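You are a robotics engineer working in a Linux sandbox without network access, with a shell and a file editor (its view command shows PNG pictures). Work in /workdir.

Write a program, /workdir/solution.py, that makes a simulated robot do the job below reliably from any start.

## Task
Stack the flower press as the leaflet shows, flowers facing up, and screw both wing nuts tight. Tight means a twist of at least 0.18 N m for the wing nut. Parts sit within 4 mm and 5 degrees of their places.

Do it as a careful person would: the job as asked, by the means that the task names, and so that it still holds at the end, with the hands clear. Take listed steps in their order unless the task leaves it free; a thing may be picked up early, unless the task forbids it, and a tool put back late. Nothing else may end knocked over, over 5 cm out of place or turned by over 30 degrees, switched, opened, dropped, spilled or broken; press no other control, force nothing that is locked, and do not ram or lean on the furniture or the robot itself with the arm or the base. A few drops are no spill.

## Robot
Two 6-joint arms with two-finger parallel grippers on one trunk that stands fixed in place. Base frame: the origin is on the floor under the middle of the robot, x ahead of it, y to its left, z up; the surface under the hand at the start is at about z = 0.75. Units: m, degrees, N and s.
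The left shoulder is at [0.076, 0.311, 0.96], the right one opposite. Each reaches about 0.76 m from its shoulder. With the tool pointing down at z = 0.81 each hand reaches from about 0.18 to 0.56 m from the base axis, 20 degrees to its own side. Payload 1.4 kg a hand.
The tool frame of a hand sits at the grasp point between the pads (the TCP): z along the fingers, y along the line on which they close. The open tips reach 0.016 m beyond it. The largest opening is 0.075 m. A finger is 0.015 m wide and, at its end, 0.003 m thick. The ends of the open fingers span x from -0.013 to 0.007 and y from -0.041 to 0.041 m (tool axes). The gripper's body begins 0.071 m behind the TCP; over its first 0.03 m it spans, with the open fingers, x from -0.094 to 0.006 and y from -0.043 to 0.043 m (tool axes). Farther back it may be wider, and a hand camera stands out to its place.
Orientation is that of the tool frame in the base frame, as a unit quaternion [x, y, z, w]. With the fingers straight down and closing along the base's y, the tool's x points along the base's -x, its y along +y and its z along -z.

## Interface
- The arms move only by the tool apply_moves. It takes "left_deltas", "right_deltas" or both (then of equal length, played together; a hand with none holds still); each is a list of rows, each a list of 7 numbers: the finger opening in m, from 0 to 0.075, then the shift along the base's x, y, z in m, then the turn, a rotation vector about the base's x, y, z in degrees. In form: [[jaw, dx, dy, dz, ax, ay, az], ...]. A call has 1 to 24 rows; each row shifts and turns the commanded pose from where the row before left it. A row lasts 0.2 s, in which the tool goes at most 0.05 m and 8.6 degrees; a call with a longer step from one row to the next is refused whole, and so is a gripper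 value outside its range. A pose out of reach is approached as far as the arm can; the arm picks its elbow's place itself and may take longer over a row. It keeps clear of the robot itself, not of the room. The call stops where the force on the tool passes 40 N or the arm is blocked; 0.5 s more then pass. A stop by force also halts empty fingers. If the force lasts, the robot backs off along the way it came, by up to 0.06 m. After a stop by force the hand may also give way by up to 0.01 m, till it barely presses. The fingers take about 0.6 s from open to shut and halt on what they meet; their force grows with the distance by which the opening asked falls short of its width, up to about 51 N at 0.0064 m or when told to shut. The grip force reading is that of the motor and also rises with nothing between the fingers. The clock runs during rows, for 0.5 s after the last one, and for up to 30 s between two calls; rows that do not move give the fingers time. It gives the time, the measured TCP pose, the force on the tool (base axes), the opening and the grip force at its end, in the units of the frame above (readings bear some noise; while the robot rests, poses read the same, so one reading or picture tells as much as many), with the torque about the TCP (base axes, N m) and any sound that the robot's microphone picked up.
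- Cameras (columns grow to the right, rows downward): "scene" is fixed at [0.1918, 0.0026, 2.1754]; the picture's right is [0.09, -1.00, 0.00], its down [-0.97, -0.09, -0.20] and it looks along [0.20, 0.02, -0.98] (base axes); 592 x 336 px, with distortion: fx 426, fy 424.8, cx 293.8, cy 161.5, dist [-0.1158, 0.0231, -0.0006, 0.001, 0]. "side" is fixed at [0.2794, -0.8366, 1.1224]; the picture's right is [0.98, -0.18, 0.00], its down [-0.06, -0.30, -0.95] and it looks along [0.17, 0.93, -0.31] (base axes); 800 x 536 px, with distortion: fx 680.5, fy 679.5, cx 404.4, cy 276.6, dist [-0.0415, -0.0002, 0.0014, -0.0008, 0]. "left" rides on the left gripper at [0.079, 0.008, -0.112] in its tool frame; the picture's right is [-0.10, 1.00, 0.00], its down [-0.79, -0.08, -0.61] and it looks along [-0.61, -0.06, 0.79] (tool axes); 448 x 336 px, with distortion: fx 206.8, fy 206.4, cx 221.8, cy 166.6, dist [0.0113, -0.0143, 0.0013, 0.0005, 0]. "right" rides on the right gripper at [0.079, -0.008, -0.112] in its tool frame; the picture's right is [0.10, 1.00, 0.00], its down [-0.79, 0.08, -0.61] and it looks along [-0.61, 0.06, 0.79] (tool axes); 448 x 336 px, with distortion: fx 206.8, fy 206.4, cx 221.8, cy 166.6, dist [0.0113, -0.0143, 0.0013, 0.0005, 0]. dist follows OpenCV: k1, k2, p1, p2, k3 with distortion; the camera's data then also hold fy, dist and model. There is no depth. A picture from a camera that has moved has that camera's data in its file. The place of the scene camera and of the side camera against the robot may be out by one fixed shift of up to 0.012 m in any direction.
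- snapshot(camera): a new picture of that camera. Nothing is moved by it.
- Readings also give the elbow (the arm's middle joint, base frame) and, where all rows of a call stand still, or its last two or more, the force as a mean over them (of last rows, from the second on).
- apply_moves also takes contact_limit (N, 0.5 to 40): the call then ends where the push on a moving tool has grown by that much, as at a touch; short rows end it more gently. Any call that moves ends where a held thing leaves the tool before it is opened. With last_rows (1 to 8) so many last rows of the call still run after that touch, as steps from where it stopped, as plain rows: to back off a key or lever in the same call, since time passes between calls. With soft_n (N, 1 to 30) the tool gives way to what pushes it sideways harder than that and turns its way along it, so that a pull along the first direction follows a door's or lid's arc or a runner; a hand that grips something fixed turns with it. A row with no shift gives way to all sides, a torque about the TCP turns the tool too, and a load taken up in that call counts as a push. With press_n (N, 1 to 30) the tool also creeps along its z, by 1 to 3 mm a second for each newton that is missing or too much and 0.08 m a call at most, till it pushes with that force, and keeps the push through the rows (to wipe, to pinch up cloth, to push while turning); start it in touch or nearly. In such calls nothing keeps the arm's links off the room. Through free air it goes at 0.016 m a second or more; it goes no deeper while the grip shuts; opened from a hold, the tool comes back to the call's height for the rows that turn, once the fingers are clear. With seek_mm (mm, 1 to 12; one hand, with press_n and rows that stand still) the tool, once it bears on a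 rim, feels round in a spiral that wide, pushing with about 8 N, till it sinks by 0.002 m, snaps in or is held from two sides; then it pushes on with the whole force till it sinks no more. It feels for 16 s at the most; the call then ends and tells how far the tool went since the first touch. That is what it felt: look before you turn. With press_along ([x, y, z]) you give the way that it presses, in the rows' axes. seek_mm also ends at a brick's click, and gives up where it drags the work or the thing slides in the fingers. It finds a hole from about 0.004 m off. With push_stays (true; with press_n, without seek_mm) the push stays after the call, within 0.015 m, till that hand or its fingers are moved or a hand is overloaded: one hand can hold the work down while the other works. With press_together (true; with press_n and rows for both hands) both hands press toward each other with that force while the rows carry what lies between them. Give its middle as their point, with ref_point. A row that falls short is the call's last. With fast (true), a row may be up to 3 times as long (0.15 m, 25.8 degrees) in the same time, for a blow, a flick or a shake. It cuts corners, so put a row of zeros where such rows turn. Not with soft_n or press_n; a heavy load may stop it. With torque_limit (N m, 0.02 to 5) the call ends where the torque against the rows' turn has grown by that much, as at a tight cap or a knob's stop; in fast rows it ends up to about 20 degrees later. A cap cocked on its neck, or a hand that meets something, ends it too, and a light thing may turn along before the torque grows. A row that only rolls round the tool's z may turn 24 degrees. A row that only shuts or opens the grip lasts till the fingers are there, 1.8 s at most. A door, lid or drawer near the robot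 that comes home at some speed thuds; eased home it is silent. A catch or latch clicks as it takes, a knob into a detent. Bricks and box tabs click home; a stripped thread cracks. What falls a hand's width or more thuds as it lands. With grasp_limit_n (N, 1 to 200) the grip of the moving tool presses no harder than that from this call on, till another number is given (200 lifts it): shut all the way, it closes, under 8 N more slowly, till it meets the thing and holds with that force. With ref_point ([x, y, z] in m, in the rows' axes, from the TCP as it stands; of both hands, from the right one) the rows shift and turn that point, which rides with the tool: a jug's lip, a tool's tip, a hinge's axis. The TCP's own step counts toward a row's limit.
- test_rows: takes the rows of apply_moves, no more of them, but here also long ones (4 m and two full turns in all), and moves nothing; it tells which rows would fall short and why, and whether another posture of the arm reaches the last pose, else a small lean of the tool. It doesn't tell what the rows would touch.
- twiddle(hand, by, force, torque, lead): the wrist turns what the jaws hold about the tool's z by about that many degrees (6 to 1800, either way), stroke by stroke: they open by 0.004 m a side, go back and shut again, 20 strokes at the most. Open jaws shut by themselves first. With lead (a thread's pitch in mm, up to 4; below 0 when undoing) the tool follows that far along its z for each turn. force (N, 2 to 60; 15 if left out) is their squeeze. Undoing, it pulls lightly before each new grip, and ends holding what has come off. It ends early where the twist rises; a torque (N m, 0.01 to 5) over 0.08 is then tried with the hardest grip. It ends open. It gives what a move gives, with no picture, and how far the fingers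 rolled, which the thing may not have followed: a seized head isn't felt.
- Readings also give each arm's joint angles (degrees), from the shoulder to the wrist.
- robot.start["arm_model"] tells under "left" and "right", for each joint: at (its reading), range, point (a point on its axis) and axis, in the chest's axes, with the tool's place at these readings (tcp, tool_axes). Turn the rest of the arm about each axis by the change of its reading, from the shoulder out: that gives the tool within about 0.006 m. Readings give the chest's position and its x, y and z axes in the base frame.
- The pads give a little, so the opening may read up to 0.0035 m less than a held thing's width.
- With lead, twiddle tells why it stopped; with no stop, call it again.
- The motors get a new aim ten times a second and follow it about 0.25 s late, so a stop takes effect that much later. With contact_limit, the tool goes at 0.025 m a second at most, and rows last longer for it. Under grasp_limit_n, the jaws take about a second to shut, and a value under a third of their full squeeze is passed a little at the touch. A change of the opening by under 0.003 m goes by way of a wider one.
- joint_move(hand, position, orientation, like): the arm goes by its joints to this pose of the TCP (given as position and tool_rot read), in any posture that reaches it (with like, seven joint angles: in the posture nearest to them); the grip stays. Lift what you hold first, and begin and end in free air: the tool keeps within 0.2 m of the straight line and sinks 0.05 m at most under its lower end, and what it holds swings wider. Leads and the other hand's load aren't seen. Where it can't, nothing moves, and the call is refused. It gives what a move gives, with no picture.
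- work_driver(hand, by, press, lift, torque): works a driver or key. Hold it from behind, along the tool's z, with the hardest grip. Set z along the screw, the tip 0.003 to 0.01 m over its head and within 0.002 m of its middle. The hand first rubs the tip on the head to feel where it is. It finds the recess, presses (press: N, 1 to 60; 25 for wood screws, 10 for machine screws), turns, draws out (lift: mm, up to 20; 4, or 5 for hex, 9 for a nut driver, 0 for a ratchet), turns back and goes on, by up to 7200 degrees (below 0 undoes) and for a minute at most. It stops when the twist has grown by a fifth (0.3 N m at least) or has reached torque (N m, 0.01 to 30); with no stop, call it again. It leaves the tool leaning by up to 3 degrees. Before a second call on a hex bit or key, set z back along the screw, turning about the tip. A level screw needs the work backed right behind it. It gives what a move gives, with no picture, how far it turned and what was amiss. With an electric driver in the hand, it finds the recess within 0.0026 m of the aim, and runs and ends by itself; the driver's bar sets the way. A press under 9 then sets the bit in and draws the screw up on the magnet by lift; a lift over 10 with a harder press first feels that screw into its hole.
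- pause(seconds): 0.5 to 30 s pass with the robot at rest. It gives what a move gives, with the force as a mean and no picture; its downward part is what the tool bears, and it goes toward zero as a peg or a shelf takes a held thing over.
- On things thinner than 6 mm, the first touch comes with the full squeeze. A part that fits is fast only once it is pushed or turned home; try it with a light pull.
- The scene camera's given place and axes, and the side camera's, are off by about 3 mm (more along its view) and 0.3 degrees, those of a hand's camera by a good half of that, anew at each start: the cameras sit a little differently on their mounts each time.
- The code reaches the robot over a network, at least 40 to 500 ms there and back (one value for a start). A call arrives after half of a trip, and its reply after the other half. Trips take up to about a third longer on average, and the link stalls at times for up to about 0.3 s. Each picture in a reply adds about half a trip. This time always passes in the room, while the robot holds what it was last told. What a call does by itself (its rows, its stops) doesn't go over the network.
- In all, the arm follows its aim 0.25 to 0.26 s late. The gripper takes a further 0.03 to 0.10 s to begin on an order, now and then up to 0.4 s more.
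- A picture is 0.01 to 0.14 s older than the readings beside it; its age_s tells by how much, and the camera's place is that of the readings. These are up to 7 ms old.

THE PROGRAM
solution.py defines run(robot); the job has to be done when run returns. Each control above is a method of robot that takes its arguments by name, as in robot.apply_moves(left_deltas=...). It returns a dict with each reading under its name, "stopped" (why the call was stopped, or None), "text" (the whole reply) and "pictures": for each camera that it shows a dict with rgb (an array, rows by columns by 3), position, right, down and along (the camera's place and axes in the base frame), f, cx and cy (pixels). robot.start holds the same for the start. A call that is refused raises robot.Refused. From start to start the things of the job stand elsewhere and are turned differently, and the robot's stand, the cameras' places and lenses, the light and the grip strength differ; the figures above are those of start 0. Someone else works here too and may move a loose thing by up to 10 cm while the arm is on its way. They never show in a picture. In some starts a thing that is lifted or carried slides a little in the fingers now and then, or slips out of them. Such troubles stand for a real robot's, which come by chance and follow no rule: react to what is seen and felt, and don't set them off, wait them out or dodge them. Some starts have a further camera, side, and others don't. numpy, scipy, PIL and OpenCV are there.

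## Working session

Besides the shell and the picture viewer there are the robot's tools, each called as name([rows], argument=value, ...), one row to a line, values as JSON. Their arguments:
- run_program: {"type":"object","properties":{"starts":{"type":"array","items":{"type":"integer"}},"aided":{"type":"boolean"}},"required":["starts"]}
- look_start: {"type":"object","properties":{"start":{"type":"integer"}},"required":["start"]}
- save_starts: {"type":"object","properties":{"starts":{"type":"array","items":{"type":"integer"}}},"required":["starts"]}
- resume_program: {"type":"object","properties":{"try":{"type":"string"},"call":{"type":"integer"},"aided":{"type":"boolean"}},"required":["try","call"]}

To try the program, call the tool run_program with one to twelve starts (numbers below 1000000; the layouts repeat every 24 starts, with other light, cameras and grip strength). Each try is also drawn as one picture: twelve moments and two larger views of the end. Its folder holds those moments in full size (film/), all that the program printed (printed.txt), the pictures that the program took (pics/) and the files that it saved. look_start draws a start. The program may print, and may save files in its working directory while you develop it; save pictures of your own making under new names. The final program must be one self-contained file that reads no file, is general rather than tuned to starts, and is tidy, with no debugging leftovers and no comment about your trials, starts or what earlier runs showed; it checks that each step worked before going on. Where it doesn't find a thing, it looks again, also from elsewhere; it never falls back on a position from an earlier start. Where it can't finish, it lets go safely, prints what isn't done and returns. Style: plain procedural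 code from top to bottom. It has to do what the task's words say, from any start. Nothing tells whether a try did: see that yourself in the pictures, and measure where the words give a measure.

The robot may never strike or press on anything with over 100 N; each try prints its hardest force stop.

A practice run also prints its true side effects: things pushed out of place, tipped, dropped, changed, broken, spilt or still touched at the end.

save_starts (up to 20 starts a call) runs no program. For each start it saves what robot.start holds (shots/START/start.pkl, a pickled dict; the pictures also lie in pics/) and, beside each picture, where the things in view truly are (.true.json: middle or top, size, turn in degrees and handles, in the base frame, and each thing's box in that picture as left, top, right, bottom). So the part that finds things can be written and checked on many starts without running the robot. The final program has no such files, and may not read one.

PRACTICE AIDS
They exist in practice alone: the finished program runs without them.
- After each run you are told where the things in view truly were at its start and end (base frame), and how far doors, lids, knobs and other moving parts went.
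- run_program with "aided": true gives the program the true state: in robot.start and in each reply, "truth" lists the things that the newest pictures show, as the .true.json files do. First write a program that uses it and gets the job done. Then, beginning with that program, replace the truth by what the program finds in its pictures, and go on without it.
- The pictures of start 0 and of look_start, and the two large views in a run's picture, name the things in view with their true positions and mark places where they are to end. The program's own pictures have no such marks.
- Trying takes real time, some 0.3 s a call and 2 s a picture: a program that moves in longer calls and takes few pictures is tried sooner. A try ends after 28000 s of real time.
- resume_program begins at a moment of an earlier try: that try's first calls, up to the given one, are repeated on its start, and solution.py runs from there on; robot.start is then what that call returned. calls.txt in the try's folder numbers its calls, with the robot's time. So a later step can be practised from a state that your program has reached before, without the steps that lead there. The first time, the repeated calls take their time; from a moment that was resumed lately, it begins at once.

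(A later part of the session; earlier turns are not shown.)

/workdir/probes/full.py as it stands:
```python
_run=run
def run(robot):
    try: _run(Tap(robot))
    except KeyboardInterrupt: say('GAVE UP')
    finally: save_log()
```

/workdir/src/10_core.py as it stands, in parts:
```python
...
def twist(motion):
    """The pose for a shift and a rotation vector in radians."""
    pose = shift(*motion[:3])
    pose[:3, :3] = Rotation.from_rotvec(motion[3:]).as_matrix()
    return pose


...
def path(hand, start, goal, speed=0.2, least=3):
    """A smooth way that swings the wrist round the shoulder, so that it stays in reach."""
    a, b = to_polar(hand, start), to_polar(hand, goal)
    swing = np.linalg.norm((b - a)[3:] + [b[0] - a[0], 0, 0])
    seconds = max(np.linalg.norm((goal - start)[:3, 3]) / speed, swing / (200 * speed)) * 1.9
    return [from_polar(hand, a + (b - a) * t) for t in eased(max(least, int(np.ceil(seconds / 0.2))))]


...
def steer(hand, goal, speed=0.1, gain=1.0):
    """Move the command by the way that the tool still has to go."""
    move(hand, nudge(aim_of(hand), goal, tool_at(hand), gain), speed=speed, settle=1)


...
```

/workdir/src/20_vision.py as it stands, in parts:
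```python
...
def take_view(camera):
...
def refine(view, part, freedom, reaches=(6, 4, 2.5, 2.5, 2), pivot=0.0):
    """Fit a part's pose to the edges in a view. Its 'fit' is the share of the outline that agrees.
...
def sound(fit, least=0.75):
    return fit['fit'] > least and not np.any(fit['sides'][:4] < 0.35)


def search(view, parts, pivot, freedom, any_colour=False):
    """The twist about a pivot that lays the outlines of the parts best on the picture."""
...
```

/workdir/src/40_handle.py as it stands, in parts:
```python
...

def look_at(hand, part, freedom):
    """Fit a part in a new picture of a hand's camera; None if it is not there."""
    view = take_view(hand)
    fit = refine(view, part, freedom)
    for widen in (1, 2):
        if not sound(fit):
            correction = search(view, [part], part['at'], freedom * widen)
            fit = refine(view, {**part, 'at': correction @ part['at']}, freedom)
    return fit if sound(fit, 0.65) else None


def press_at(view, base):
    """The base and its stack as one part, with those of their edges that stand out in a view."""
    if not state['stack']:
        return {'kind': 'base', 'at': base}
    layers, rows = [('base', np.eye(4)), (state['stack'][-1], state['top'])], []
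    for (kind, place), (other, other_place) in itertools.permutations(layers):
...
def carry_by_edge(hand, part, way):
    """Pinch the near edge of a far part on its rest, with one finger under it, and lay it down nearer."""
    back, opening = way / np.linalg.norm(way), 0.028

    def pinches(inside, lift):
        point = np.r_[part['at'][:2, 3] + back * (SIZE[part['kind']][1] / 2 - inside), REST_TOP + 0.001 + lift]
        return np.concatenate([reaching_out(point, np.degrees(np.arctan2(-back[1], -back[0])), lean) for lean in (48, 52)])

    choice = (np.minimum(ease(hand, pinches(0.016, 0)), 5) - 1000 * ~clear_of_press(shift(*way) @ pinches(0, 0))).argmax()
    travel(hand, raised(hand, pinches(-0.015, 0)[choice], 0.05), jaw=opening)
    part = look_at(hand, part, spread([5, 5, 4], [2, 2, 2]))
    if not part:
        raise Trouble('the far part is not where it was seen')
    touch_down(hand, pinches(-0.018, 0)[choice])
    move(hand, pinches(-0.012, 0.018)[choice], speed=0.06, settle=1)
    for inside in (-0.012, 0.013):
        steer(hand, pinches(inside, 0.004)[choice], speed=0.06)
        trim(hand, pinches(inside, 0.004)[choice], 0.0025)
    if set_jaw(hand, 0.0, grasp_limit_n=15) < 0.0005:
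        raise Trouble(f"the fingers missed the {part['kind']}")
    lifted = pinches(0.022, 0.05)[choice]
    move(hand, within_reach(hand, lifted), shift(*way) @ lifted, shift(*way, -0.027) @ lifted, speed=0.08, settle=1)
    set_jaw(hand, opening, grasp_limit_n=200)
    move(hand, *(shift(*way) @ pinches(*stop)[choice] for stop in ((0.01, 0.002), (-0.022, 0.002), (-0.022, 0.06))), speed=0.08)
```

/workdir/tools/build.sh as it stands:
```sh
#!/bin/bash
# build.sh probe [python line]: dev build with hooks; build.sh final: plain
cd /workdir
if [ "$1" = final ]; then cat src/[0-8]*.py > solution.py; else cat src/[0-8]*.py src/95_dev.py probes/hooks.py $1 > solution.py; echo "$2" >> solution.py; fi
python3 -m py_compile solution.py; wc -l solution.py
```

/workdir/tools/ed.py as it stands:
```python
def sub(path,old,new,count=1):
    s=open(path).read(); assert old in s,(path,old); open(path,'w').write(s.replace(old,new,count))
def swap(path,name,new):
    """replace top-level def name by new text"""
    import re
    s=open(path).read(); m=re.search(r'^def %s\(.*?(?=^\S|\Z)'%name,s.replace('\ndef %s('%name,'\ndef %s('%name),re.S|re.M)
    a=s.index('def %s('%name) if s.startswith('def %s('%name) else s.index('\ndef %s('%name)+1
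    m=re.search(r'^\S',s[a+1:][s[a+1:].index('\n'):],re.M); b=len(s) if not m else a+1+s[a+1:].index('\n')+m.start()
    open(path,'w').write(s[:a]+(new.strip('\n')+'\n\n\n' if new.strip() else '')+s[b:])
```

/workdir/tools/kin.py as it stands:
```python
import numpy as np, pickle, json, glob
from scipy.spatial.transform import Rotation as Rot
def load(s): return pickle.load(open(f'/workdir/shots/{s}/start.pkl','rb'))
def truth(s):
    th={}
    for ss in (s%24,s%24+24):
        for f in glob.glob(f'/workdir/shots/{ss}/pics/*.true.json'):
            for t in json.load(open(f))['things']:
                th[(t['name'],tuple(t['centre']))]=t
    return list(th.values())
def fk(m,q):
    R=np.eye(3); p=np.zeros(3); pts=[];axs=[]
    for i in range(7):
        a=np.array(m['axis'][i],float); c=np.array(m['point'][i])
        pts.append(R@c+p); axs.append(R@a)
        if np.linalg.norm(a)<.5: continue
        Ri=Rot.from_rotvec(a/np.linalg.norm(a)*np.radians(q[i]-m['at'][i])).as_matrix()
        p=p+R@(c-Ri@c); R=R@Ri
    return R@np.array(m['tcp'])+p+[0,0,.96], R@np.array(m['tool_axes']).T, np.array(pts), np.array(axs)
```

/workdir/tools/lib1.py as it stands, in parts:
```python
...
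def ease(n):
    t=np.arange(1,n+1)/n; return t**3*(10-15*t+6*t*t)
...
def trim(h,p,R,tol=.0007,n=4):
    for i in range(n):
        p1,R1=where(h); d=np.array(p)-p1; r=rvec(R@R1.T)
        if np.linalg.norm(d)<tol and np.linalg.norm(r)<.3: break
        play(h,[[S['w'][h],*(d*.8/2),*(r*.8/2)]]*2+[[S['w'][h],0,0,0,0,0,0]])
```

```bash
cd /workdir; cat runs/035_start32/say.txt | tail -22; echo; cat runs/035_start37/say.txt | tail -12; cat tools/pics.py; cat tools/lint.py; cat tools/calls.py
```

```text
[53 150s] checkpoint 01
[62 170s] small left nut ('0.90', [485.0, 12.5, 758.0], 66, [0.0, -1.5, -8.5, -2.0])
[66 179s] small left nut ('0.95', [746.5, 21.0, 758.0], 162, [1.5, -1.0, -8.5, 1.0])
[71 195s] look right board ('0.96', [2.0, 2.4, 11.3, 0.57, 0.08, 0.2])
[73 201s] look right board ('0.99', [-2.4, -0.9, -0.5, -0.58, -0.09, -0.23])
[89 233s] checkpoint 02
[94 245s] small left nut ('0.90', [485.0, 12.0, 758.0], 72, [0.0, -2.0, -8.5, 4.0])
[97 253s] pick right [37. 20.  0.]
[100 263s] small right nut ('0.93', [483.5, 18.5, 758.0], 66, [-1.5, 4.5, -8.5, -2.0])
[105 271s] touch right excess 4.6 lag [1.3, -1.5, 14.4]
[107 273s] small right nut ('0.94', [484.0, 19.0, 758.0], 66, [-1.0, 5.0, -8.5, -2.0])
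[114 284s] width 0.0129
[121 300s] touch right excess -1.0 lag [0.3, 1.6, 6.7]
[150 351s] checkpoint 03
[150 351s] base [486.0, 13.3] -96.7601588616542 [[746.5, 21.0], [399.4, -140.0]]
[154 364s] yellow r 0.696 97
[154 364s] edge [0.5, 0.9, 1.0, 0.2] [-34.7, -4.4]
[157 374s] look right yellow ('1.00', [2.0, 2.9, -0.9, -0.46, 0.05, -0.05])
[163 383s] touch right excess -2.5 lag [3.6, -1.0, 13.1]
[170 394s] jaw 0.0 0.0001 [([0.757, -0.191, 0.763], -83.0)]
[170 394s] TROUBLE the fingers missed the yellow

[52 154s] checkpoint 01
[58 174s] small right nut ('0.94', [517.5, -86.5, 758.0], 150, [1.5, 0.5, -8.5, 0.0])
[60 177s] small right nut ('0.96', [497.5, -150.0, 758.0], 66, [-0.5, -3.0, -8.5, 2.0])
[65 193s] look right board ('0.72', [1.3, 17.6, 28.3, 9.68, -6.88, 4.49])
[67 200s] look right board None
[69 203s] look right board None
[69 203s] TROUBLE the board is not where it was seen
import sys,pickle,numpy as np,cv2
# pics.py run cols scale idx...
run,cols,sc=sys.argv[1],int(sys.argv[2]),float(sys.argv[3]); L=pickle.load(open(f'/workdir/runs/{run}/log.pkl','rb'))['log']
idx=[]
for a in sys.argv[4:]:
    if ':' in a: idx+=list(range(len(L)))[slice(*[int(x) if x else None for x in a.split(':')])]
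    elif a[0]=='c': lo,hi=(a[1:].split('-')*2)[:2]; idx+=[i for i,e in enumerate(L) if int(lo)<=e['call']<=int(hi)]
    else: idx.append(int(a)%len(L))
ims=[]
for i in idx:
    im=cv2.resize(__import__('dev').rgb_of(run,i)[...,::-1],(int(448*sc),int(336*sc)),interpolation=cv2.INTER_CUBIC if sc>1 else cv2.INTER_AREA)
    cv2.putText(im,'%d c%d %s %s'%(i,L[i]['call'],L[i]['cam'][0],L[i]['tag']),(3,im.shape[0]-5),0,.45,(0,255,255),1); ims.append(im)
while len(ims)%cols: ims.append(ims[0]*0)
cv2.imwrite('/workdir/view/a.png',np.vstack([np.hstack(ims[i:i+cols]) for i in range(0,len(ims),cols)]))
import sys,ast,builtins,symtable,re
sys.path.insert(0,'/workdir/tools'); from dev import source
s=source(); top=symtable.symtable(s,'s','exec'); defined={x.get_name() for x in top.get_symbols() if x.is_assigned() or x.is_imported() or x.is_namespace()}; used=set()
def walk(t):
    for x in t.get_symbols():
        if x.is_global() and x.is_referenced() or t is top and x.is_referenced():
            used.add(x.get_name())
            if x.get_name() not in defined and not hasattr(builtins,x.get_name()): print('undefined',x.get_name(),t.get_name())
    for c in t.get_children(): walk(c)
walk(top); print('unused',sorted(defined-used-{'run'}))
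tree=ast.parse(s); F={n.name:n for n in tree.body if isinstance(n,ast.FunctionDef)}
for n in ast.walk(tree):
    if isinstance(n,ast.Call) and isinstance(n.func,ast.Name) and n.func.id in F and not any(isinstance(a,ast.Starred) for a in n.args):
        a=F[n.func.id].args; lo=len(a.args)-len(a.defaults); k=len(n.args)+len([w for w in n.keywords if w.arg in[x.arg for x in a.args]])
        if k<lo or (len(n.args)>len(a.args) and not a.vararg): print('args',n.func.id,n.lineno)
print('long',[i+1 for i,l in enumerate(s.split('\n')) if len(l)>124], 'lines',s.count('\n'))
# calls.py run lo hi : list calls
import sys; sys.path.insert(0,'/workdir/tools')
from dev import *
exec(source())
run,lo,hi=sys.argv[1],int(sys.argv[2]),int(sys.argv[3]); R=Rep(globals(),run)
C=pickle.load(open(f'/workdir/runs/{run}/log.pkl','rb'))['calls']
for c in C:
    if not lo<=c['call']<=hi: continue
    h='left' if 'left_deltas' in c['k'] else 'right'; state['reply']=c['r']; state['errors']=c['errors']; state['shift']={k:arm_shift(k,state['errors'][k]) for k in SIDE}
    t=tool_at(h); a=true_pose(h,c['cmd'][h]); rows=c['k'].get(h+'_deltas',[])
    print(c['call'],h[0],'/'.join(n for n in c['by'] if n not in('follow','move','f','g','<lambda>'))[:40],len(rows),'tool',(t[:3,3]*1000).round(1),'tipz %.1f'%(1000*apply(t,(0,0,TIP))[2]),'aim-tool',((a-t)[:3,3]*1000).round(1),'yaw %.1f'%yaw_of(t),to_polar(h,t)[4:].round(1),'w %.4f'%width_of(h),'F',c['r'][h+'_wrist_force'],c['r']['stopped'] or '')
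```

```bash
cd /workdir; cp -r src /tmp/src_035; python3 - <<'E'
import sys; sys.path.insert(0,'tools')
from ed import *
p='src/40_handle.py'
sub(p,"ease(hand, pinches(0.016, 0))","ease(hand, pinches(0.024, 0))")
sub(p,"""    for inside in (-0.012, 0.013):
        steer(hand, pinches(inside, 0.004)[choice], speed=0.06)
        trim(hand, pinches(inside, 0.004)[choice], 0.0025)
""","""    for inside in (-0.012, 0.022):
        steer(hand, pinches(inside, 0.003)[choice], speed=0.06)
        trim(hand, pinches(inside, 0.003)[choice], 0.0025)
""")
sub(p,"lifted = pinches(0.022, 0.05)[choice]","lifted = pinches(0.028, 0.05)[choice]")
sub(p,"((0.01, 0.002), (-0.022, 0.002), (-0.022, 0.06))","((0.016, 0.003), (-0.022, 0.003), (-0.022, 0.06))")
swap(p,'look_at','''
def look_at(hand, part, freedom):
    """Fit a part in a new picture of a hand's camera; None if it is not there. It may lie tilted on something."""
    view = take_view(hand)
    fit = refine(view, part, freedom)
    for widen in (1, 2):
        if not sound(fit):
            correction = search(view, [part], part['at'], freedom * widen)
            fit = refine(view, {**part, 'at': correction @ part['at']}, freedom)
    if not sound(fit, 0.85):
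        for roll, pitch, height in itertools.product((-9, 0, 9), (-5, 0, 5), (0, 0.008, 0.016)):
            other = refine(view, {**part, 'at': part['at'] @ twist([0, 0, height, *np.radians([roll, pitch, 0])])}, freedom)
            if sound(other, fit['fit'] + 0.04 if sound(fit, 0.65) else 0.75):
                fit = other
    return fit if sound(fit, 0.65) else None
''')
E
tools/build.sh probes/far.py; python3 tools/lint.py
```

```text
2291 solution.py
unused []
long [326, 1075, 1318, 1706, 1782, 1883, 1897, 1913, 1921] lines 2161
```

run_program(starts=[32,37,38], aided=true)

```text
start 32: the program ran to its end; ended at 596 s after 270 calls; force stops 0; side effects: none; picture: runs/036_start32/film.png
truly, at the start (base frame, m): press base middle [0.604, 0.035, 0.778], turned -87.0 degrees; corrugated spacer middle [0.407, 0.251, 0.763], turned -85.0 degrees; pink flower blotter middle [0.574, -0.213, 0.763], turned -83.0 degrees; corrugated spacer middle [0.494, 0.259, 0.763], turned -85.0 degrees; yellow flower blotter middle [0.747, -0.192, 0.763], turned -83.0 degrees; corrugated spacer middle [0.58, 0.267, 0.763], turned -85.0 degrees; blue flower blotter middle [0.488, -0.224, 0.763], turned -83.0 degrees; corrugated spacer middle [0.667, 0.276, 0.763], turned -85.0 degrees; press board middle [0.487, -0.209, 0.77], turned -109.0 degrees; washer middle [0.4, 0.104, 0.764], turned -71.0 degrees; washer middle [0.417, 0.055, 0.764], turned -71.0 degrees; wing nut middle [0.745, 0.022, 0.758], turned 161.0 degrees; wing nut middle [0.485, 0.014, 0.758], turned 68.0 degrees; drying rest middle [0.537, 0.263, 0.756], turned -85.0 degrees
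truly, at the end (base frame, m): press base middle [0.486, 0.014, 0.778], turned -97.0 degrees; corrugated spacer middle [0.407, 0.251, 0.763], turned -85.0 degrees; pink flower blotter middle [0.575, -0.214, 0.763], turned -83.0 degrees; corrugated spacer middle [0.494, 0.259, 0.763], turned -85.0 degrees; yellow flower blotter middle [0.722, -0.181, 0.763], turned -61.0 degrees; corrugated spacer middle [0.58, 0.267, 0.763], turned -85.0 degrees; blue flower blotter middle [0.487, -0.225, 0.763], turned -82.0 degrees; corrugated spacer middle [0.667, 0.276, 0.763], turned -85.0 degrees; press board middle [0.534, -0.447, 0.756], turned 180.0 degrees; washer middle [0.4, 0.104, 0.764], turned -71.0 degrees; washer middle [0.417, 0.055, 0.764], turned -71.0 degrees; wing nut middle [0.651, 0.113, 0.758], turned 172.0 degrees; wing nut middle [0.397, -0.139, 0.758], turned 2.0 degrees

start 37: the program ran to its end; ended at 350 s after 153 calls; force stops 0; side effects: none; picture: runs/036_start37/film.png
truly, at the start (base frame, m): press base middle [0.634, -0.024, 0.778], turned -79.0 degrees; corrugated spacer middle [0.441, 0.224, 0.763], turned -81.0 degrees; pink flower blotter middle [0.614, -0.33, 0.763], turned -111.0 degrees; corrugated spacer middle [0.527, 0.237, 0.763], turned -81.0 degrees; yellow flower blotter middle [0.777, -0.392, 0.763], turned -111.0 degrees; corrugated spacer middle [0.613, 0.25, 0.763], turned -81.0 degrees; blue flower blotter middle [0.533, -0.299, 0.77], turned -111.0 degrees; corrugated spacer middle [0.699, 0.263, 0.763], turned -81.0 degrees; press board middle [0.532, -0.368, 0.769], turned 56.0 degrees; washer middle [0.444, 0.031, 0.764], turned -117.0 degrees; washer middle [0.421, -0.016, 0.764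], turned -117.0 degrees; wing nut middle [0.516, -0.087, 0.758], turned -30.0 degrees; wing nut middle [0.498, -0.147, 0.758], turned 64.0 degrees; washer rest middle [0.433, 0.007, 0.756], turned -117.0 degrees; drying rest middle [0.57, 0.243, 0.756], turned -81.0 degrees
truly, at the end (base frame, m): press base middle [0.417, -0.17, 0.778], turned -89.0 degrees; corrugated spacer middle [0.441, 0.224, 0.763], turned -81.0 degrees; pink flower blotter middle [0.611, -0.328, 0.763], turned -112.0 degrees; corrugated spacer middle [0.527, 0.237, 0.763], turned -81.0 degrees; yellow flower blotter middle [0.73, -0.383, 0.763], turned -113.0 degrees; corrugated spacer middle [0.613, 0.25, 0.763], turned -81.0 degrees; blue flower blotter middle [0.53, -0.295, 0.763], turned -112.0 degrees; corrugated spacer middle [0.699, 0.263, 0.763], turned -81.0 degrees; press board middle [0.548, -0.532, 0.756], turned 18.0 degrees; washer middle [0.444, 0.031, 0.764], turned -117.0 degrees; washer middle [0.421, -0.016, 0.764], turned -117.0 degrees; wing nut middle [0.516, -0.087, 0.758], turned -30.0 degrees; wing nut middle [0.498, -0.147, 0.758], turned 64.0 degrees; drying rest middle [0.57, 0.243, 0.756], turned -81.0 degrees

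start 38: the program ran to its end; ended at 371 s after 168 calls; force stops 0; side effects: none; picture: runs/036_start38/film.png
truly, at the start (base frame, m): press base middle [0.589, -0.072, 0.778], turned -172.0 degrees; corrugated spacer middle [0.455, 0.238, 0.763], turned -111.0 degrees; pink flower blotter middle [0.552, -0.34, 0.763], turned -106.0 degrees; corrugated spacer middle [0.536, 0.206, 0.763], turned -111.0 degrees; yellow flower blotter middle [0.719, -0.388, 0.763], turned -106.0 degrees; corrugated spacer middle [0.617, 0.175, 0.763], turned -111.0 degrees; blue flower blotter middle [0.468, -0.316, 0.763], turned -106.0 degrees; corrugated spacer middle [0.698, 0.143, 0.763], turned -111.0 degrees; press board middle [0.498, -0.387, 0.77], turned -18.0 degrees; washer middle [0.419, 0.026, 0.764], turned -101.0 degrees; washer middle [0.409, -0.025, 0.764], turned -101.0 degrees; wing nut middle [0.648, -0.186, 0.758], turned -119.0 degrees; wing nut middle [0.38, -0.121, 0.758], turned 124.0 degrees; washer rest middle [0.414, 0.0, 0.756], turned -101.0 degrees; drying rest middle [0.594, -0.352, 0.756], turned -106.0 degrees; drying rest middle [0.576, 0.191, 0.756], turned -111.0 degrees
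truly, at the end (base frame, m): press base middle [0.482, -0.024, 0.778], turned -96.0 degrees; corrugated spacer middle [0.455, 0.238, 0.763], turned -111.0 degrees; pink flower blotter middle [0.551, -0.341, 0.763], turned -106.0 degrees; corrugated spacer middle [0.536, 0.206, 0.763], turned -111.0 degrees; yellow flower blotter middle [0.682, -0.381, 0.763], turned -107.0 degrees; corrugated spacer middle [0.617, 0.175, 0.763], turned -111.0 degrees; blue flower blotter middle [0.466, -0.318, 0.763], turned -106.0 degrees; corrugated spacer middle [0.698, 0.143, 0.763], turned -111.0 degrees; press board middle [0.509, -0.507, 0.756], turned -18.0 degrees; washer middle [0.419, 0.026, 0.764], turned -101.0 degrees; washer middle [0.409, -0.025, 0.764], turned -101.0 degrees; wing nut middle [0.648, -0.186, 0.758], turned -119.0 degrees; wing nut middle [0.38, -0.121, 0.758], turned 124.0 degrees
```

```bash
cd /workdir; for s in 32 37 38; do echo == $s; grep -v -E "small|touch|checkpoint" runs/036_start$s/say.txt | cut -c1-170; done
```

```text
== 32
[71 162s] look right board ('0.96', [0.6, 2.1, 11.6, 0.61, 0.14, 0.12])
[73 166s] look right board ('0.99', [-2.9, -0.9, -0.6, -0.53, -0.13, -0.22])
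[96 213s] pick right [31. 20.  0.]
[113 242s] width 0.0126
[146 303s] base [485.2, 12.9] -96.90103101800953 [[746.0, 20.5], [399.5, -140.0]]
[150 316s] yellow r 0.696 97
[150 316s] edge [0.5, 0.9, 1.0, 0.3] [-34.7, -4.5]
[153 325s] look right yellow ('1.00', [0.6, 2.8, -1.1, -0.38, 0.09, -0.28])
[166 345s] jaw 0.0 0.0042 [([0.767, -0.189, 0.765], -83.0)]
[169 350s] jaw 0.028 0.028 [([0.73, -0.197, 0.773], -83.0)]
[173 363s] yellow r 0.676 97
[173 363s] edge [0.0, -0.0, 1.0, 0.1] [-34.7, -4.3]
[176 372s] look right yellow ('1.00', [1.2, 3.0, -0.7, -0.2, 0.15, -0.34])
[190 393s] jaw 0.0 0.0014 [([0.753, -0.193, 0.774], -83.0)]
[193 398s] jaw 0.028 0.0283 [([0.711, -0.202, 0.774], -83.0)]
[197 411s] yellow r 0.656 97
[200 420s] far nut [np.float64(0.742), np.float64(0.758)]
[215 454s] slid left [ 96.   0. -60.] [-41.0, -99.2] miss [5.5, -2.1, 0.7]
[223 478s] far nut [np.float64(0.755), np.float64(0.704)]
[238 512s] slid right [-83.   0.  54.] [-53.7, 92.9] miss [3.3, 12.1, 0.6]
[246 536s] far nut [np.float64(0.682), np.float64(0.706)]
[261 568s] slid right [-95.   0.  50.] [-50.3, 94.8] miss [5.2, 6.5, 0.8]
== 37
[65 164s] look right board ('0.98', [-0.3, 7.0, 11.1, 2.52, -5.42, 3.11])
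[67 170s] look right board ('0.99', [-2.8, -1.3, -0.1, 0.92, -0.49, -0.01])
[106 249s] base [416.1, -172.8] -89.37532293504722 [[517.5, -87.0], [497.5, -149.5]]
[109 256s] yellow r 0.723 69
[109 256s] edge [0.4, -1.9, 1.0, 0.1] [-32.7, 12.5]
[112 266s] look right yellow ('1.00', [1.2, 0.9, 1.8, -0.59, 0.18, 0.22])
[123 284s] jaw 0.0 0.0013 [([0.797, -0.4, 0.769], -112.0)]
[126 290s] jaw 0.028 0.0284 [([0.758, -0.391, 0.775], -112.0)]
[130 302s] yellow r 0.702 68
[130 302s] edge [0.2, -1.8, 1.0, -0.2] [-32.4, 13.2]
[133 311s] look right yellow ('1.00', [-1.6, 4.3, -2.0, -0.93, 0.36, 0.02])
[145 331s] jaw 0.0 0.0014 [([0.773, -0.396, 0.778], -114.0)]
[148 337s] jaw 0.028 0.0284 [([0.733, -0.384, 0.774], -113.0)]
[152 349s] yellow r 0.676 67
== 38
[81 195s] look right board ('0.98', [-0.1, -5.4, 11.6, 1.01, 0.22, 0.14])
[83 198s] look right board ('1.00', [0.3, 0.1, -0.3, -0.07, -0.15, 0.18])
[123 278s] base [480.1, -24.7] 84.02326838718061 [[648.5, -187.0], [381.0, -121.0]]
[126 285s] yellow r 0.665 74
[126 285s] edge [-0.5, -1.9, 1.0, -0.0] [-33.6, 9.7]
[129 294s] look right yellow ('1.00', [-0.8, -1.7, 0.5, -0.49, 0.26, -0.08])
[140 311s] jaw 0.0 0.0011 [([0.742, -0.395, 0.769], -107.0)]
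[143 317s] jaw 0.028 0.028 [([0.702, -0.385, 0.775], -106.0)]
[147 329s] yellow r 0.644 73
[147 329s] edge [-1.3, -2.1, 1.0, 0.1] [-33.5, 10.2]
[150 337s] look right yellow ('1.00', [-0.6, -1.5, 0.9, -0.41, 0.32, -0.17])
[160 353s] jaw 0.0 0.0022 [([0.725, -0.391, 0.771], -107.0)]
[163 358s] jaw 0.028 0.0281 [([0.685, -0.381, 0.774], -108.0)]
[167 370s] yellow r 0.627 73
```

View /workdir/runs/036_start32/film.png

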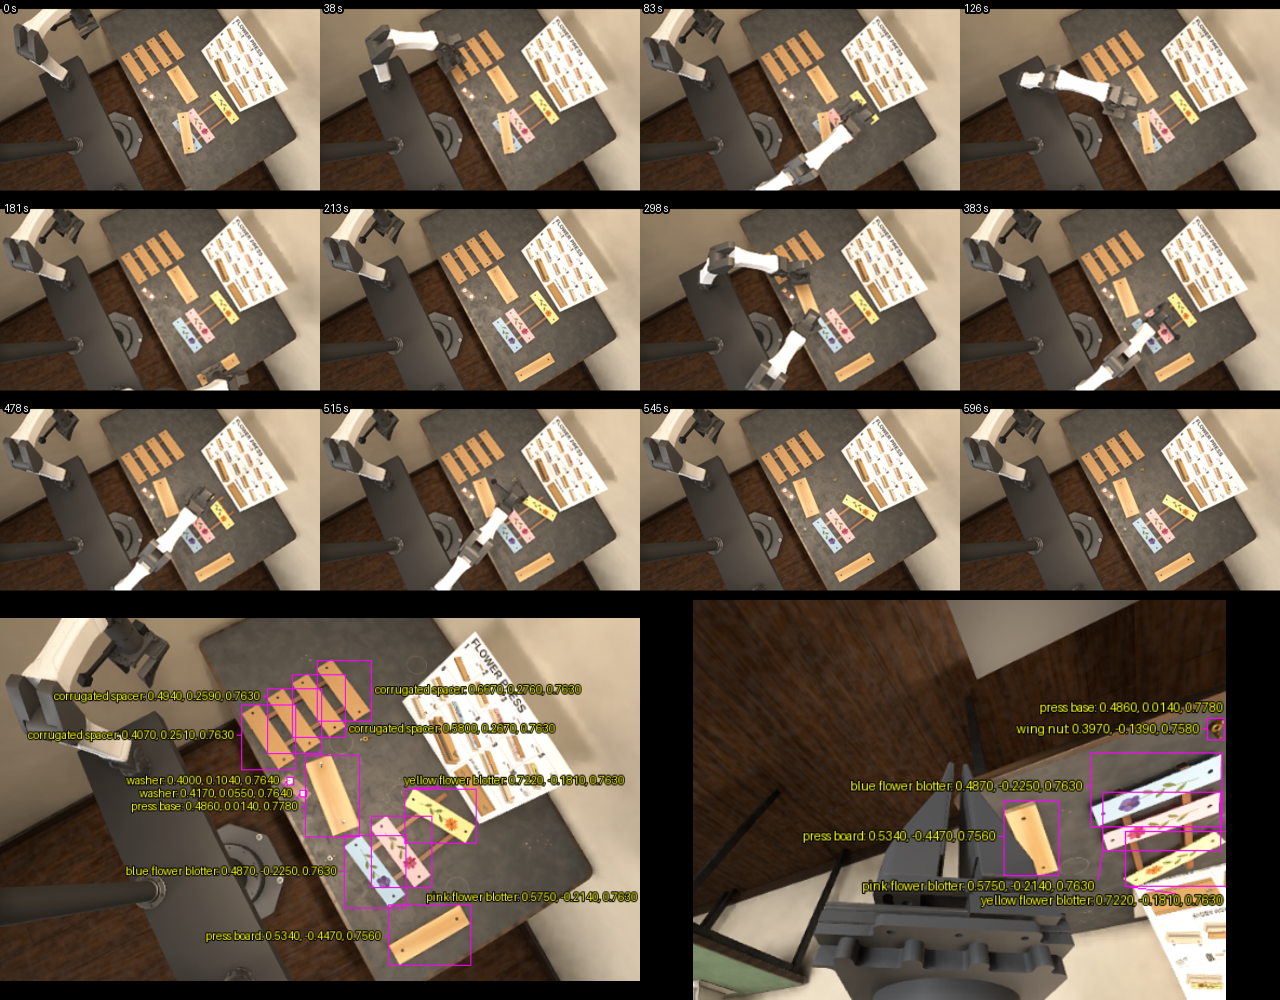

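```bash
cd /workdir; grep -n "def kind_of" -A6 tools/dev.py; awk 'length>120 {print FILENAME": "FNR": "$0}' src/[0-8]*.py | cut -c1-190
```

```text
4:def kind_of(t):
5-    n=t['name']; return n.split()[0] if 'blotter' in n else 'rest' if n=='drying rest' else 'wrest' if n=='washer rest' else n.split()[-1]
6-class Fake:
7-    class Refused(Exception): pass
8-    def __init__(s,start): s.start=start
9-    def snapshot(s,camera): return s.start
10-def overlay(G,view,parts,scale=2,colour=(0,0,255),im=None):
src/10_core.py: 253:     commands = [state['command'][hand]] + [forward(hand, np.clip(joints_for(hand, pose), *JOINT_RANGE)) for pose in poses]
src/10_core.py: 326:             hand=hand, position=command[:3, 3].tolist(), orientation=Rotation.from_matrix(command[:3, :3]).as_quat().tolist(),
src/10_core.py: 377:     poses = [from_polar(hand, (azimuth * SIDE[hand], 0.24, 0.99, -20 * SIDE[hand], 0, 0)) for azimuth in (50, 40, 30, 20)]
src/20_vision.py: 29:     return cv2.remap(image, grid, None, cv2.INTER_LINEAR, borderMode=border).reshape(pixels.shape[:-1] + image.shape[2:])
src/25_table.py: 64:     return np.any([np.linalg.norm(map_grid() - nut['at'][:3, 3], axis=2) < 0.024 for nut in state['loose']['nut']], axis=0)
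src/27_small.py: 71:         cv2.fillConvexPoly(image, cv2.convexHull(((flat[:, ::-1] + size / 2) / step * 16).astype(np.int32)), 255, shift=4)
src/40_handle.py: 61:     boxes = [(np.abs(x) - 0.11, np.abs(y) - 0.04, z + 0.006), (np.abs(x) - 0.11, np.abs(y) - 0.03, z - stack_height() + 0.006)]
src/40_handle.py: 97:             other = refine(view, {**part, 'at': part['at'] @ twist([0, 0, height, *np.radians([roll, pitch, 0])])}, freedom)
src/40_handle.py: 180:     """Feel down to a pose at which the tool must touch something, and learn from that how far it is below its camera."""
src/40_handle.py: 287:         return np.concatenate([reaching_out(point, np.degrees(np.arctan2(-back[1], -back[0])), lean) for lean in (48, 52)])
src/40_handle.py: 289:     choice = (np.minimum(ease(hand, pinches(0.024, 0)), 5) - 1000 * ~clear_of_press(shift(*way) @ pinches(0, 0))).argmax()
src/40_handle.py: 304:     move(hand, *(shift(*way) @ pinches(*stop)[choice] for stop in ((0.016, 0.003), (-0.022, 0.003), (-0.022, 0.06))), speed=0.08)
src/45_arrange.py: 28:         cost += 250 * np.maximum(radius - 0.45, 0) + 1000 * np.maximum(radius - 0.52, 0) + 500 * np.maximum(0.3 - radius, 0)
src/60_fasten.py: 50:     known = [other['at'] for other in state['loose'][part['kind']]] + [bolt_tip(state['base'], side) for side in (1, -1)]
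src/60_fasten.py: 77:     state['loose'][part['kind']] = [other for other in (*state['loose'][part['kind']], fresh) if other and other is not part]
src/60_fasten.py: 153:     """The tip of a bolt, told by the edges of the press; the hole or the washer at its foot shows if those were mistaken."""
src/60_fasten.py: 213:         options.append((scores.max() + there.max() - 0.5 * pitch, hand, grips[scores.argmax()], headings[there.argmax()]))
src/65_screw.py: 16:         options.append((comfort(hand, poses, 0.02).min() - 0.8 * pitch - 20 * radius_of(hand, tip), hand, pitch, middle))
src/65_screw.py: 32:     spots = np.array([shift(*spot) @ shift(z=RINGS['nut'][2]) for spot in (*on_top, *map_grid()[::10, ::10][free[::10, ::10]])])
src/65_screw.py: 46:         options.append((first.max() + (second + again)[best] - 0.3 * lean, hand, grips[first.argmax()], places[best], best[0]))
src/65_screw.py: 62:     for hand, sway, lean, length, side in itertools.product(SIDE, range(-50, 51, 5), (50, 54, 58, 60), (0.04, 0.08), (0, 1)):
src/65_screw.py: 70:         if ease(hand, poses).min() > -7 and clear_of_press(poses).all() and sample(room, map_pixels(lane[None])).min() > 0.02:
src/65_screw.py: 71:             cost = (1000 * min(radius_of(arm, end) for arm in SIDE) + 0.8 * abs(wrap(direction - yaw_of(nut['at']), 180))
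```

```bash
cd /workdir; cat src/25_table.py src/27_small.py src/30_calib.py; cat probes/full.py | wc
```

```text
def map_points(pixels):
    return np.asarray(pixels)[..., ::-1] * MAP_STEP + MAP_MIDDLE - np.array(MAP_SIZE) / 2


def map_grid():
    rows, columns = (round(size / MAP_STEP) + 1 for size in MAP_SIZE)
    x, y = np.moveaxis(map_points(np.dstack(np.meshgrid(np.arange(columns), np.arange(rows)))), -1, 0)
    return np.dstack([x, y, np.full(x.shape, TABLE)])


def disc(diameter):
    return cv2.getStructuringElement(cv2.MORPH_ELLIPSE, (int(diameter / MAP_STEP) | 1,) * 2)


def shade_and_tint(image):
    shade = np.log(image + 8)
    return shade.mean(-1), shade - shade.mean(-1, keepdims=True)


def oddness(image, ground):
    """How unlike its background each pixel is."""
    (shade, tint), (ground_shade, ground_tint) = shade_and_tint(image), shade_and_tint(ground)
    return np.hypot(shade - ground_shade, 3 * np.linalg.norm(tint - ground_tint, axis=-1))


def table_colour(view):
    """The map of a view, where it shows anything, and where that is of the table's colour."""
    image, valid = table_map(view, TABLE + 0.005)
    image = cv2.GaussianBlur(image, (0, 0), 1)
    dark = light_and_dark(image, valid)[1]
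    x, y, _ = np.moveaxis(map_grid(), -1, 0)
    tint = shade_and_tint(image)[1]
    usual = np.median(tint[dark & (np.abs(x - 0.52) < 0.16) & (np.abs(y) < 0.4)], axis=0)
    return image, valid, dark & (np.linalg.norm(tint - usual, axis=2) < 0.1)


def find_edges(view):
    """Note the table's near edge, and its left edge, where the wall stands."""
    _, valid, like_table = table_colour(view)
    labels, _ = ndimage.label(cv2.morphologyEx(like_table.astype(np.uint8), cv2.MORPH_OPEN, disc(0.016)))
    wide = (labels > 0) & (np.bincount(labels.ravel())[labels] * MAP_STEP ** 2 > 0.02)
    x, y, _ = np.moveaxis(map_grid(), -1, 0)
    across, along = np.abs(x - 0.56) < 0.18, (np.abs(y) > 0.15) & (np.abs(y + 0.06) < 0.36)
    state['wall'] = max(state['wall'], y[0, (wide & across).sum(0) > 0.35 * (valid & across).sum(0) + 10][-1])
    state['near_edge'] = x[(wide & along).sum(1) > 0.2 * (valid & along).sum(1) + 5, 0][0]


def odd_map(view):
    """How unlike bare table each place on the map looks; 1 where it is hidden or off the table."""
    image, valid, like_table = table_colour(view)
    weight = cv2.GaussianBlur(like_table.astype(np.float32), (0, 0), 10) + 1e-6
    odd = oddness(image, cv2.GaussianBlur(image * like_table[..., None], (0, 0), 10) / weight[..., None])
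    x, y, _ = np.moveaxis(map_grid(), -1, 0)
    odd[(weight < 0.05) | ~valid | (x < state['near_edge']) | (y > state['wall'] - 0.01)] = 1
    return np.minimum(odd, 1)


def footprint(part, margin):
    return depth_inside(part, map_grid()) > -margin


def round_nuts():
    """The places on the map where wing nuts are known to stand."""
    return np.any([np.linalg.norm(map_grid() - nut['at'][:3, 3], axis=2) < 0.024 for nut in state['loose']['nut']], axis=0)


def bare_table(view):
    """Where a view shows bare table and no wing nut is known to stand."""
    bare = cv2.morphologyEx((odd_map(view) < 0.3).astype(np.uint8), cv2.MORPH_CLOSE, disc(0.007)) > 0
    return bare & ~round_nuts()


def free_places(kind, bare, least):
    """Poses for a part on the bare table, and the gap that each leaves to other things."""
    room = cv2.distanceTransform(bare.astype(np.uint8), cv2.DIST_L2, 3) * MAP_STEP
    middles = map_grid()[::3, ::4][room[::3, ::4] > SIZE[kind][1] / 2 + least]
    middles = middles[middles[:, 0] < 0.66] + [0, 0, SIZE[kind][2]]
    points = face_points({'kind': kind, 'at': np.eye(4)}, count=(15, 5))
    places, gaps = [], []
    for yaw in range(0, 180, 6):
        gap = sample(room, map_pixels(middles[:, None] + apply(turn(yaw), points)), cv2.BORDER_CONSTANT).min(1)
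        poses = np.tile(turn(yaw), ((gap > least).sum(), 1, 1))
        poses[:, :3, 3] = middles[gap > least]
        places.append(poses)
        gaps.append(gap[gap > least])
    return np.concatenate(places), np.concatenate(gaps)


# ---------------------------------------------------------------- seeing washers and wing nuts

def circle(radius, z=0.0, count=24):
    angles = np.arange(count) * 2 * np.pi / count
    return np.c_[radius * np.cos(angles), radius * np.sin(angles), np.full(count, z)]


def solids(kind):
    """The convex bodies of a washer or a wing nut; z counts from the top of the ring."""
    radius, _, height = RINGS[kind]
    wing = np.array([(x, y, z) for x, z in WING for y in (-0.00125, 0.00125)])
    return [np.r_[circle(radius), circle(radius, -height)]] + ([wing, wing * [-1, 1, 1]] if kind == 'nut' else [])


def on_level(view, point, z):
    """Where the camera's ray through a point meets a height."""
    eye = view['at'][:3, 3]
    return eye + (point - eye) * (z - eye[2]) / (point[2] - eye[2])


def peaks_of(scores, least, apart):
    peaks = np.argwhere((scores > least) & (scores == cv2.dilate(scores, np.ones((apart, apart)))))
    return sorted(peaks, key=lambda peak: -scores[tuple(peak)])


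def ring_scores(view, kind, frame, size, step):
    """How well the edges round each place on a frame's xy plane follow the two circles of a ring."""
    margin = round(0.014 / step)
    image, valid = from_above(view, frame, np.array(size) + 2 * margin * step, step)
    shade, tint = shade_and_tint(image)
    colour = cv2.GaussianBlur(np.dstack([shade, 2 * tint]), (0, 0), 0.0004 / step)
    slope = (np.gradient(colour, axis=0) + 1j * np.gradient(colour, axis=1)) * 0.001 / step
    power = cv2.GaussianBlur((np.abs(slope) ** 2).sum(-1), (0, 0), 0.001 / step)
    field = (slope ** 2).sum(-1) * valid / (power + 0.04 ** 2)
    x, y = np.mgrid[-margin:margin + 1, -margin:margin + 1] * step
    outer, inner = (np.exp(-((np.hypot(x, y) - radius) / max(step, 0.0005)) ** 2) for radius in RINGS[kind][:2])
    kernel = np.exp(2j * np.arctan2(y, x)) * (0.65 * outer / outer.sum() + 0.35 * inner / inner.sum())
    scores = cv2.filter2D(field.real, -1, kernel.real) + cv2.filter2D(field.imag, -1, kernel.imag)
    return scores[margin:-margin, margin:-margin]


def ring_near(view, kind, frame, reach):
    """The likeliest ring near the origin of a frame, on its xy plane."""
    step = 0.00025
    scores = ring_scores(view, kind, frame, (2 * reach, 2 * reach), step)
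    cell = np.array(np.unravel_index(scores.argmax(), scores.shape))
    return {'kind': kind, 'at': frame @ shift(*cell * step - reach), 'fit': scores.max()}


def find_washers(view, frame, size):
    step = 0.001
    scores = ring_scores(view, 'washer', frame, size, step)
    return [ring_near(view, 'washer', frame @ shift(*peak * step - np.array(size) / 2), 0.002)
            for peak in peaks_of(scores, 0.3, 19)[:8]]


def brass(view):
    """The view as one channel that is high for brass, and low for grey, for red and for the orange of wood."""
    red, green, blue = np.moveaxis(np.log(view['image'] + 8), -1, 0)
    return {**view, 'image': green - blue - 1.1 * (red - green)}


def nut_silhouette(eye, yaw, step, size):
    """What an eye sees of a wing nut at the origin, laid on the xy plane."""
    image = np.zeros((round(size / step) + 1,) * 2, np.uint8)
    for body in solids('nut'):
        body = apply(turn(yaw), body)
        flat = eye[:2] + (body[:, :2] - eye[:2]) * eye[2] / (eye[2] - body[:, 2:])
        cv2.fillConvexPoly(image, cv2.convexHull(((flat[:, ::-1] + size / 2) / step * 16).astype(np.int32)), 255, shift=4)
    return cv2.GaussianBlur(image.astype(np.float32), (0, 0), np.linalg.norm(eye) / 200 / step)


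def nut_near(view, frame, reach, step=0.0005):
    """The likeliest wing nut near the origin of a frame, with the top of its boss on the xy plane."""
    size = 0.044
    image, valid = from_above(brass(view), frame, (size + 2 * reach,) * 2, step)
    image = np.clip(image - float(np.percentile([0, *image[valid]], 65)), 0, 0.3)
    eye = apply(inverse(frame), view['at'][:3, 3])
    scores = np.array([cv2.matchTemplate(image, nut_silhouette(eye, yaw, step, size), cv2.TM_CCOEFF_NORMED)
                       for yaw in range(0, 180, 6)])
    yaw, *cell = np.unravel_index(scores.argmax(), scores.shape)
    return {'kind': 'nut', 'at': frame @ shift(*np.array(cell) * step - reach) @ turn(6 * yaw), 'fit': scores.max()}


def find_nuts(view, frame, size):
    step = 0.002
    image, valid = from_above(brass(view), frame, size, step)
    image = cv2.GaussianBlur(image, (0, 0), 2)
    xx, yy, xy = (cv2.Sobel(image, -1, *order) for order in ((2, 0), (0, 2), (1, 1)))
    blobs = (-(xx + yy) / 2 - np.hypot((xx - yy) / 2, xy)) * cv2.erode(valid.astype(np.uint8), np.ones((9, 9)))
    return [nut_near(view, frame @ shift(*peak * step - np.array(size) / 2), 0.008)
            for peak in peaks_of(blobs, 0.05, 15)[:12]]


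def round_on_wood(view, point, radius, reach):
    """The middle of a grey or dark disc on wood near a point, told by its rim on the camera's side, and its fit."""
    red, _, blue = np.moveaxis(np.log(view['image'] + 8), -1, 0)
    rim = circle(1, count=48)
    rim = rim[rim @ (view['at'][:3, 3] - point) > -0.2 * distance(view['at'], shift(*point))]
    for step, span in ((0.0005, reach), (0.000125, 0.0005)):
        steps = np.arange(-span, span + step / 2, step)
        middles = point + [(x, y, 0) for x in steps for y in steps]
        inside, outside = (project(view, middles[:, None] + rim * (radius + gap)) for gap in (-0.0007, 0.0007))
        contrasts = np.tanh((sample(2 * red - blue, outside) - sample(2 * red - blue, inside)) / 0.7)
        fits = np.where(seen(view, inside) & seen(view, outside), contrasts, 0.1).mean(1)
        point = middles[fits.argmax()]
    return point, fits.max()
# ---------------------------------------------------------------- calibration

def sighting(hand, point, heading, pitch, stand_off):
    """The tool pose from which the camera has a point in the free part of its picture."""
    tool = hang(heading, pitch)
    tool[:3, 3] = point - apply(tool @ state['mount'][hand], np.array([0, -0.38, 0.92]) * stand_off)
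    return tool


def viewpoint(hand, point, heading, pitch, stand_off):
    """A sighting with a heading that counts from the arm's direction, as nearly as the arm reaches it."""
    polar = to_polar(hand, sighting(hand, point, azimuth_of(hand, shift(*point)) + heading, pitch, stand_off))
    polar[2:4] = max(polar[2], TABLE + 0.08), np.clip(polar[3], -100, 100)
    pose = within_reach(hand, from_polar(hand, polar), 15)
    return shift(y=min(wall_gap(pose) - 0.02, 0)) @ pose


def adjust(sightings, parts, guess):
    """Fit the errors of both arms and the scene camera, and the parts' places, to all sightings."""
    count = len(ERROR_SPREAD)
    spreads = np.concatenate([ERROR_SPREAD, ERROR_SPREAD, spread(9, 0.35), [0.3]]
                             + [spread([20, 20, 0.2], [0.03, 0.03, 5])] * len(parts)
                             + [spread(0.6, 0.1)] * len(sightings))
    own = {'left': np.arange(count), 'right': np.arange(count) + count, 'scene': np.arange(7) + 2 * count}
    first_part = 2 * count + 7
    x = np.r_[guess, np.zeros(len(spreads) - len(guess))]

    def camera_pose(view, values):
        hand, errors = view['camera'], values[:-6]
        if hand not in SIDE:
            return view['given'] @ twist(errors[:6]) @ twist(values[-6:])
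        return camera_on(hand, true_pose(hand, view['reading'], errors), errors) @ twist(values[-6:])

    for rounds in range(3):
        normal, pull = np.diag(spreads ** -2.0), -x / spreads ** 2
        for number, (view, fits) in enumerate(sightings):
            columns = np.r_[own[view['camera']], first_part + 6 * (len(parts) + number) + np.arange(6)]
            camera = camera_pose(view, x[columns])
            if rounds == 0:
                view['slopes'] = np.array([untwist(inverse(camera) @ camera_pose(view, x[columns] + step)) / 1e-5
                                           for step in np.eye(len(columns)) * 1e-5]).T
            for index, fit in fits.items():
                part_columns = first_part + 6 * index + np.arange(6)
                relative = inverse(camera) @ parts[index]['at'] @ twist(x[part_columns])
                slopes, ones, misses = fit['equations'][:, :6], fit['equations'][:, 6], fit['equations'][:, 7]
                misses = misses - slopes @ untwist(inverse(fit['at']) @ view['at'] @ relative)
                misses -= ones * (x[columns[-7]] - view['bloom'])
                rows = np.zeros((len(misses), len(x)))
                rows[:, columns] = -slopes @ adjoint(inverse(relative)) @ view['slopes']
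                rows[:, part_columns], rows[:, columns[-7]] = slopes, ones
                fresh = rounds == 0 and number == len(sightings) - 1
                weight = 1 if fresh else 1 / (1 + misses @ misses / (ones @ ones))
                normal += weight * rows.T @ rows
                pull += weight * rows.T @ misses
        x += np.linalg.solve(normal, pull)
    for hand in SIDE:
        state['errors'][hand] = x[own[hand]]
        state['shift'][hand] = arm_shift(hand, x[own[hand]])
    state['scene_twist'] = x[own['scene'][:6]]
    return x, [{**part, 'at': part['at'] @ twist(x[first_part + 6 * i:][:6])} for i, part in enumerate(parts)]


def sight_parts(view, parts, covers):
    """Each part's own fit in a view whose place is unsure."""
    near = {i: part for i, part in enumerate(parts) if seen(view, project(view, face_points(part))).mean() > 0.2}
    best = {}
    for freedom in (spread(4, 1.2), spread(8, 3), spread(16, 2), spread(12, 4)):
        if len(best) >= 0.6 * len(near):
            break
        correction = search(view, near.values(), view['tool'], freedom)
        bare = without(view, *(apply(correction, body) for body in covers))
        fits = {i: refine(bare, {**part, 'at': correction @ part['at']}, spread(3, 1.2)) for i, part in near.items()}
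        best = max(best, {i: fit for i, fit in fits.items() if sound(fit)}, key=len)
    return best


def calibrate(scene, parts):
    """The joints read some degrees off: learn by how much, from pictures of the parts that lie flat."""
    flat = [part for part in parts if part['kind'] != 'board' and not part['covered']]
    covers = [corners(part, 0.008) for part in parts if part['kind'] == 'board']
    sightings = [(scene, dict(enumerate(flat)))]
    guess, placed = adjust(sightings, flat, [])
    base = next(part for part in flat if part['kind'] == 'base')['at'][:3, 3]
    for hand in SIDE:
        own = sorted((part['at'] for part in flat if part['kind'] != 'base' and part['at'][1, 3] * SIDE[hand] > 0),
                     key=lambda pose: radius_of(hand, pose))
        own = [pose[:3, 3] for pose in own] or [base]
        near, middle, far = own[0], np.mean(own, axis=0), own[-1]
        good = 0
        for point, heading, pitch, stand_off in [
                (middle, 0, 10, 0.33), (near, 85, 0, 0.28), (near, 70, 25, 0.2), (far, 0, 30, 0.24), (near, 0, 0, 0.2),
                (near, -75, 20, 0.2), (middle, -85, 0, 0.28), (base, -45, 10, 0.27), (base, 0, 28, 0.22),
                (base, 45, 10, 0.25)]:
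            travel(hand, viewpoint(hand, point, heading * SIDE[hand], pitch, stand_off), settle=3)
            view = take_view(hand)
            fits = sight_parts(view, placed, covers)
            if fits:
                sightings.append((view, fits))
                guess, placed = adjust(sightings, flat, guess)
                good += 1
        park(hand)
        if good < 6:
            raise Trouble(f'the {hand} camera sees too little of the parts')


      5      11     120
```

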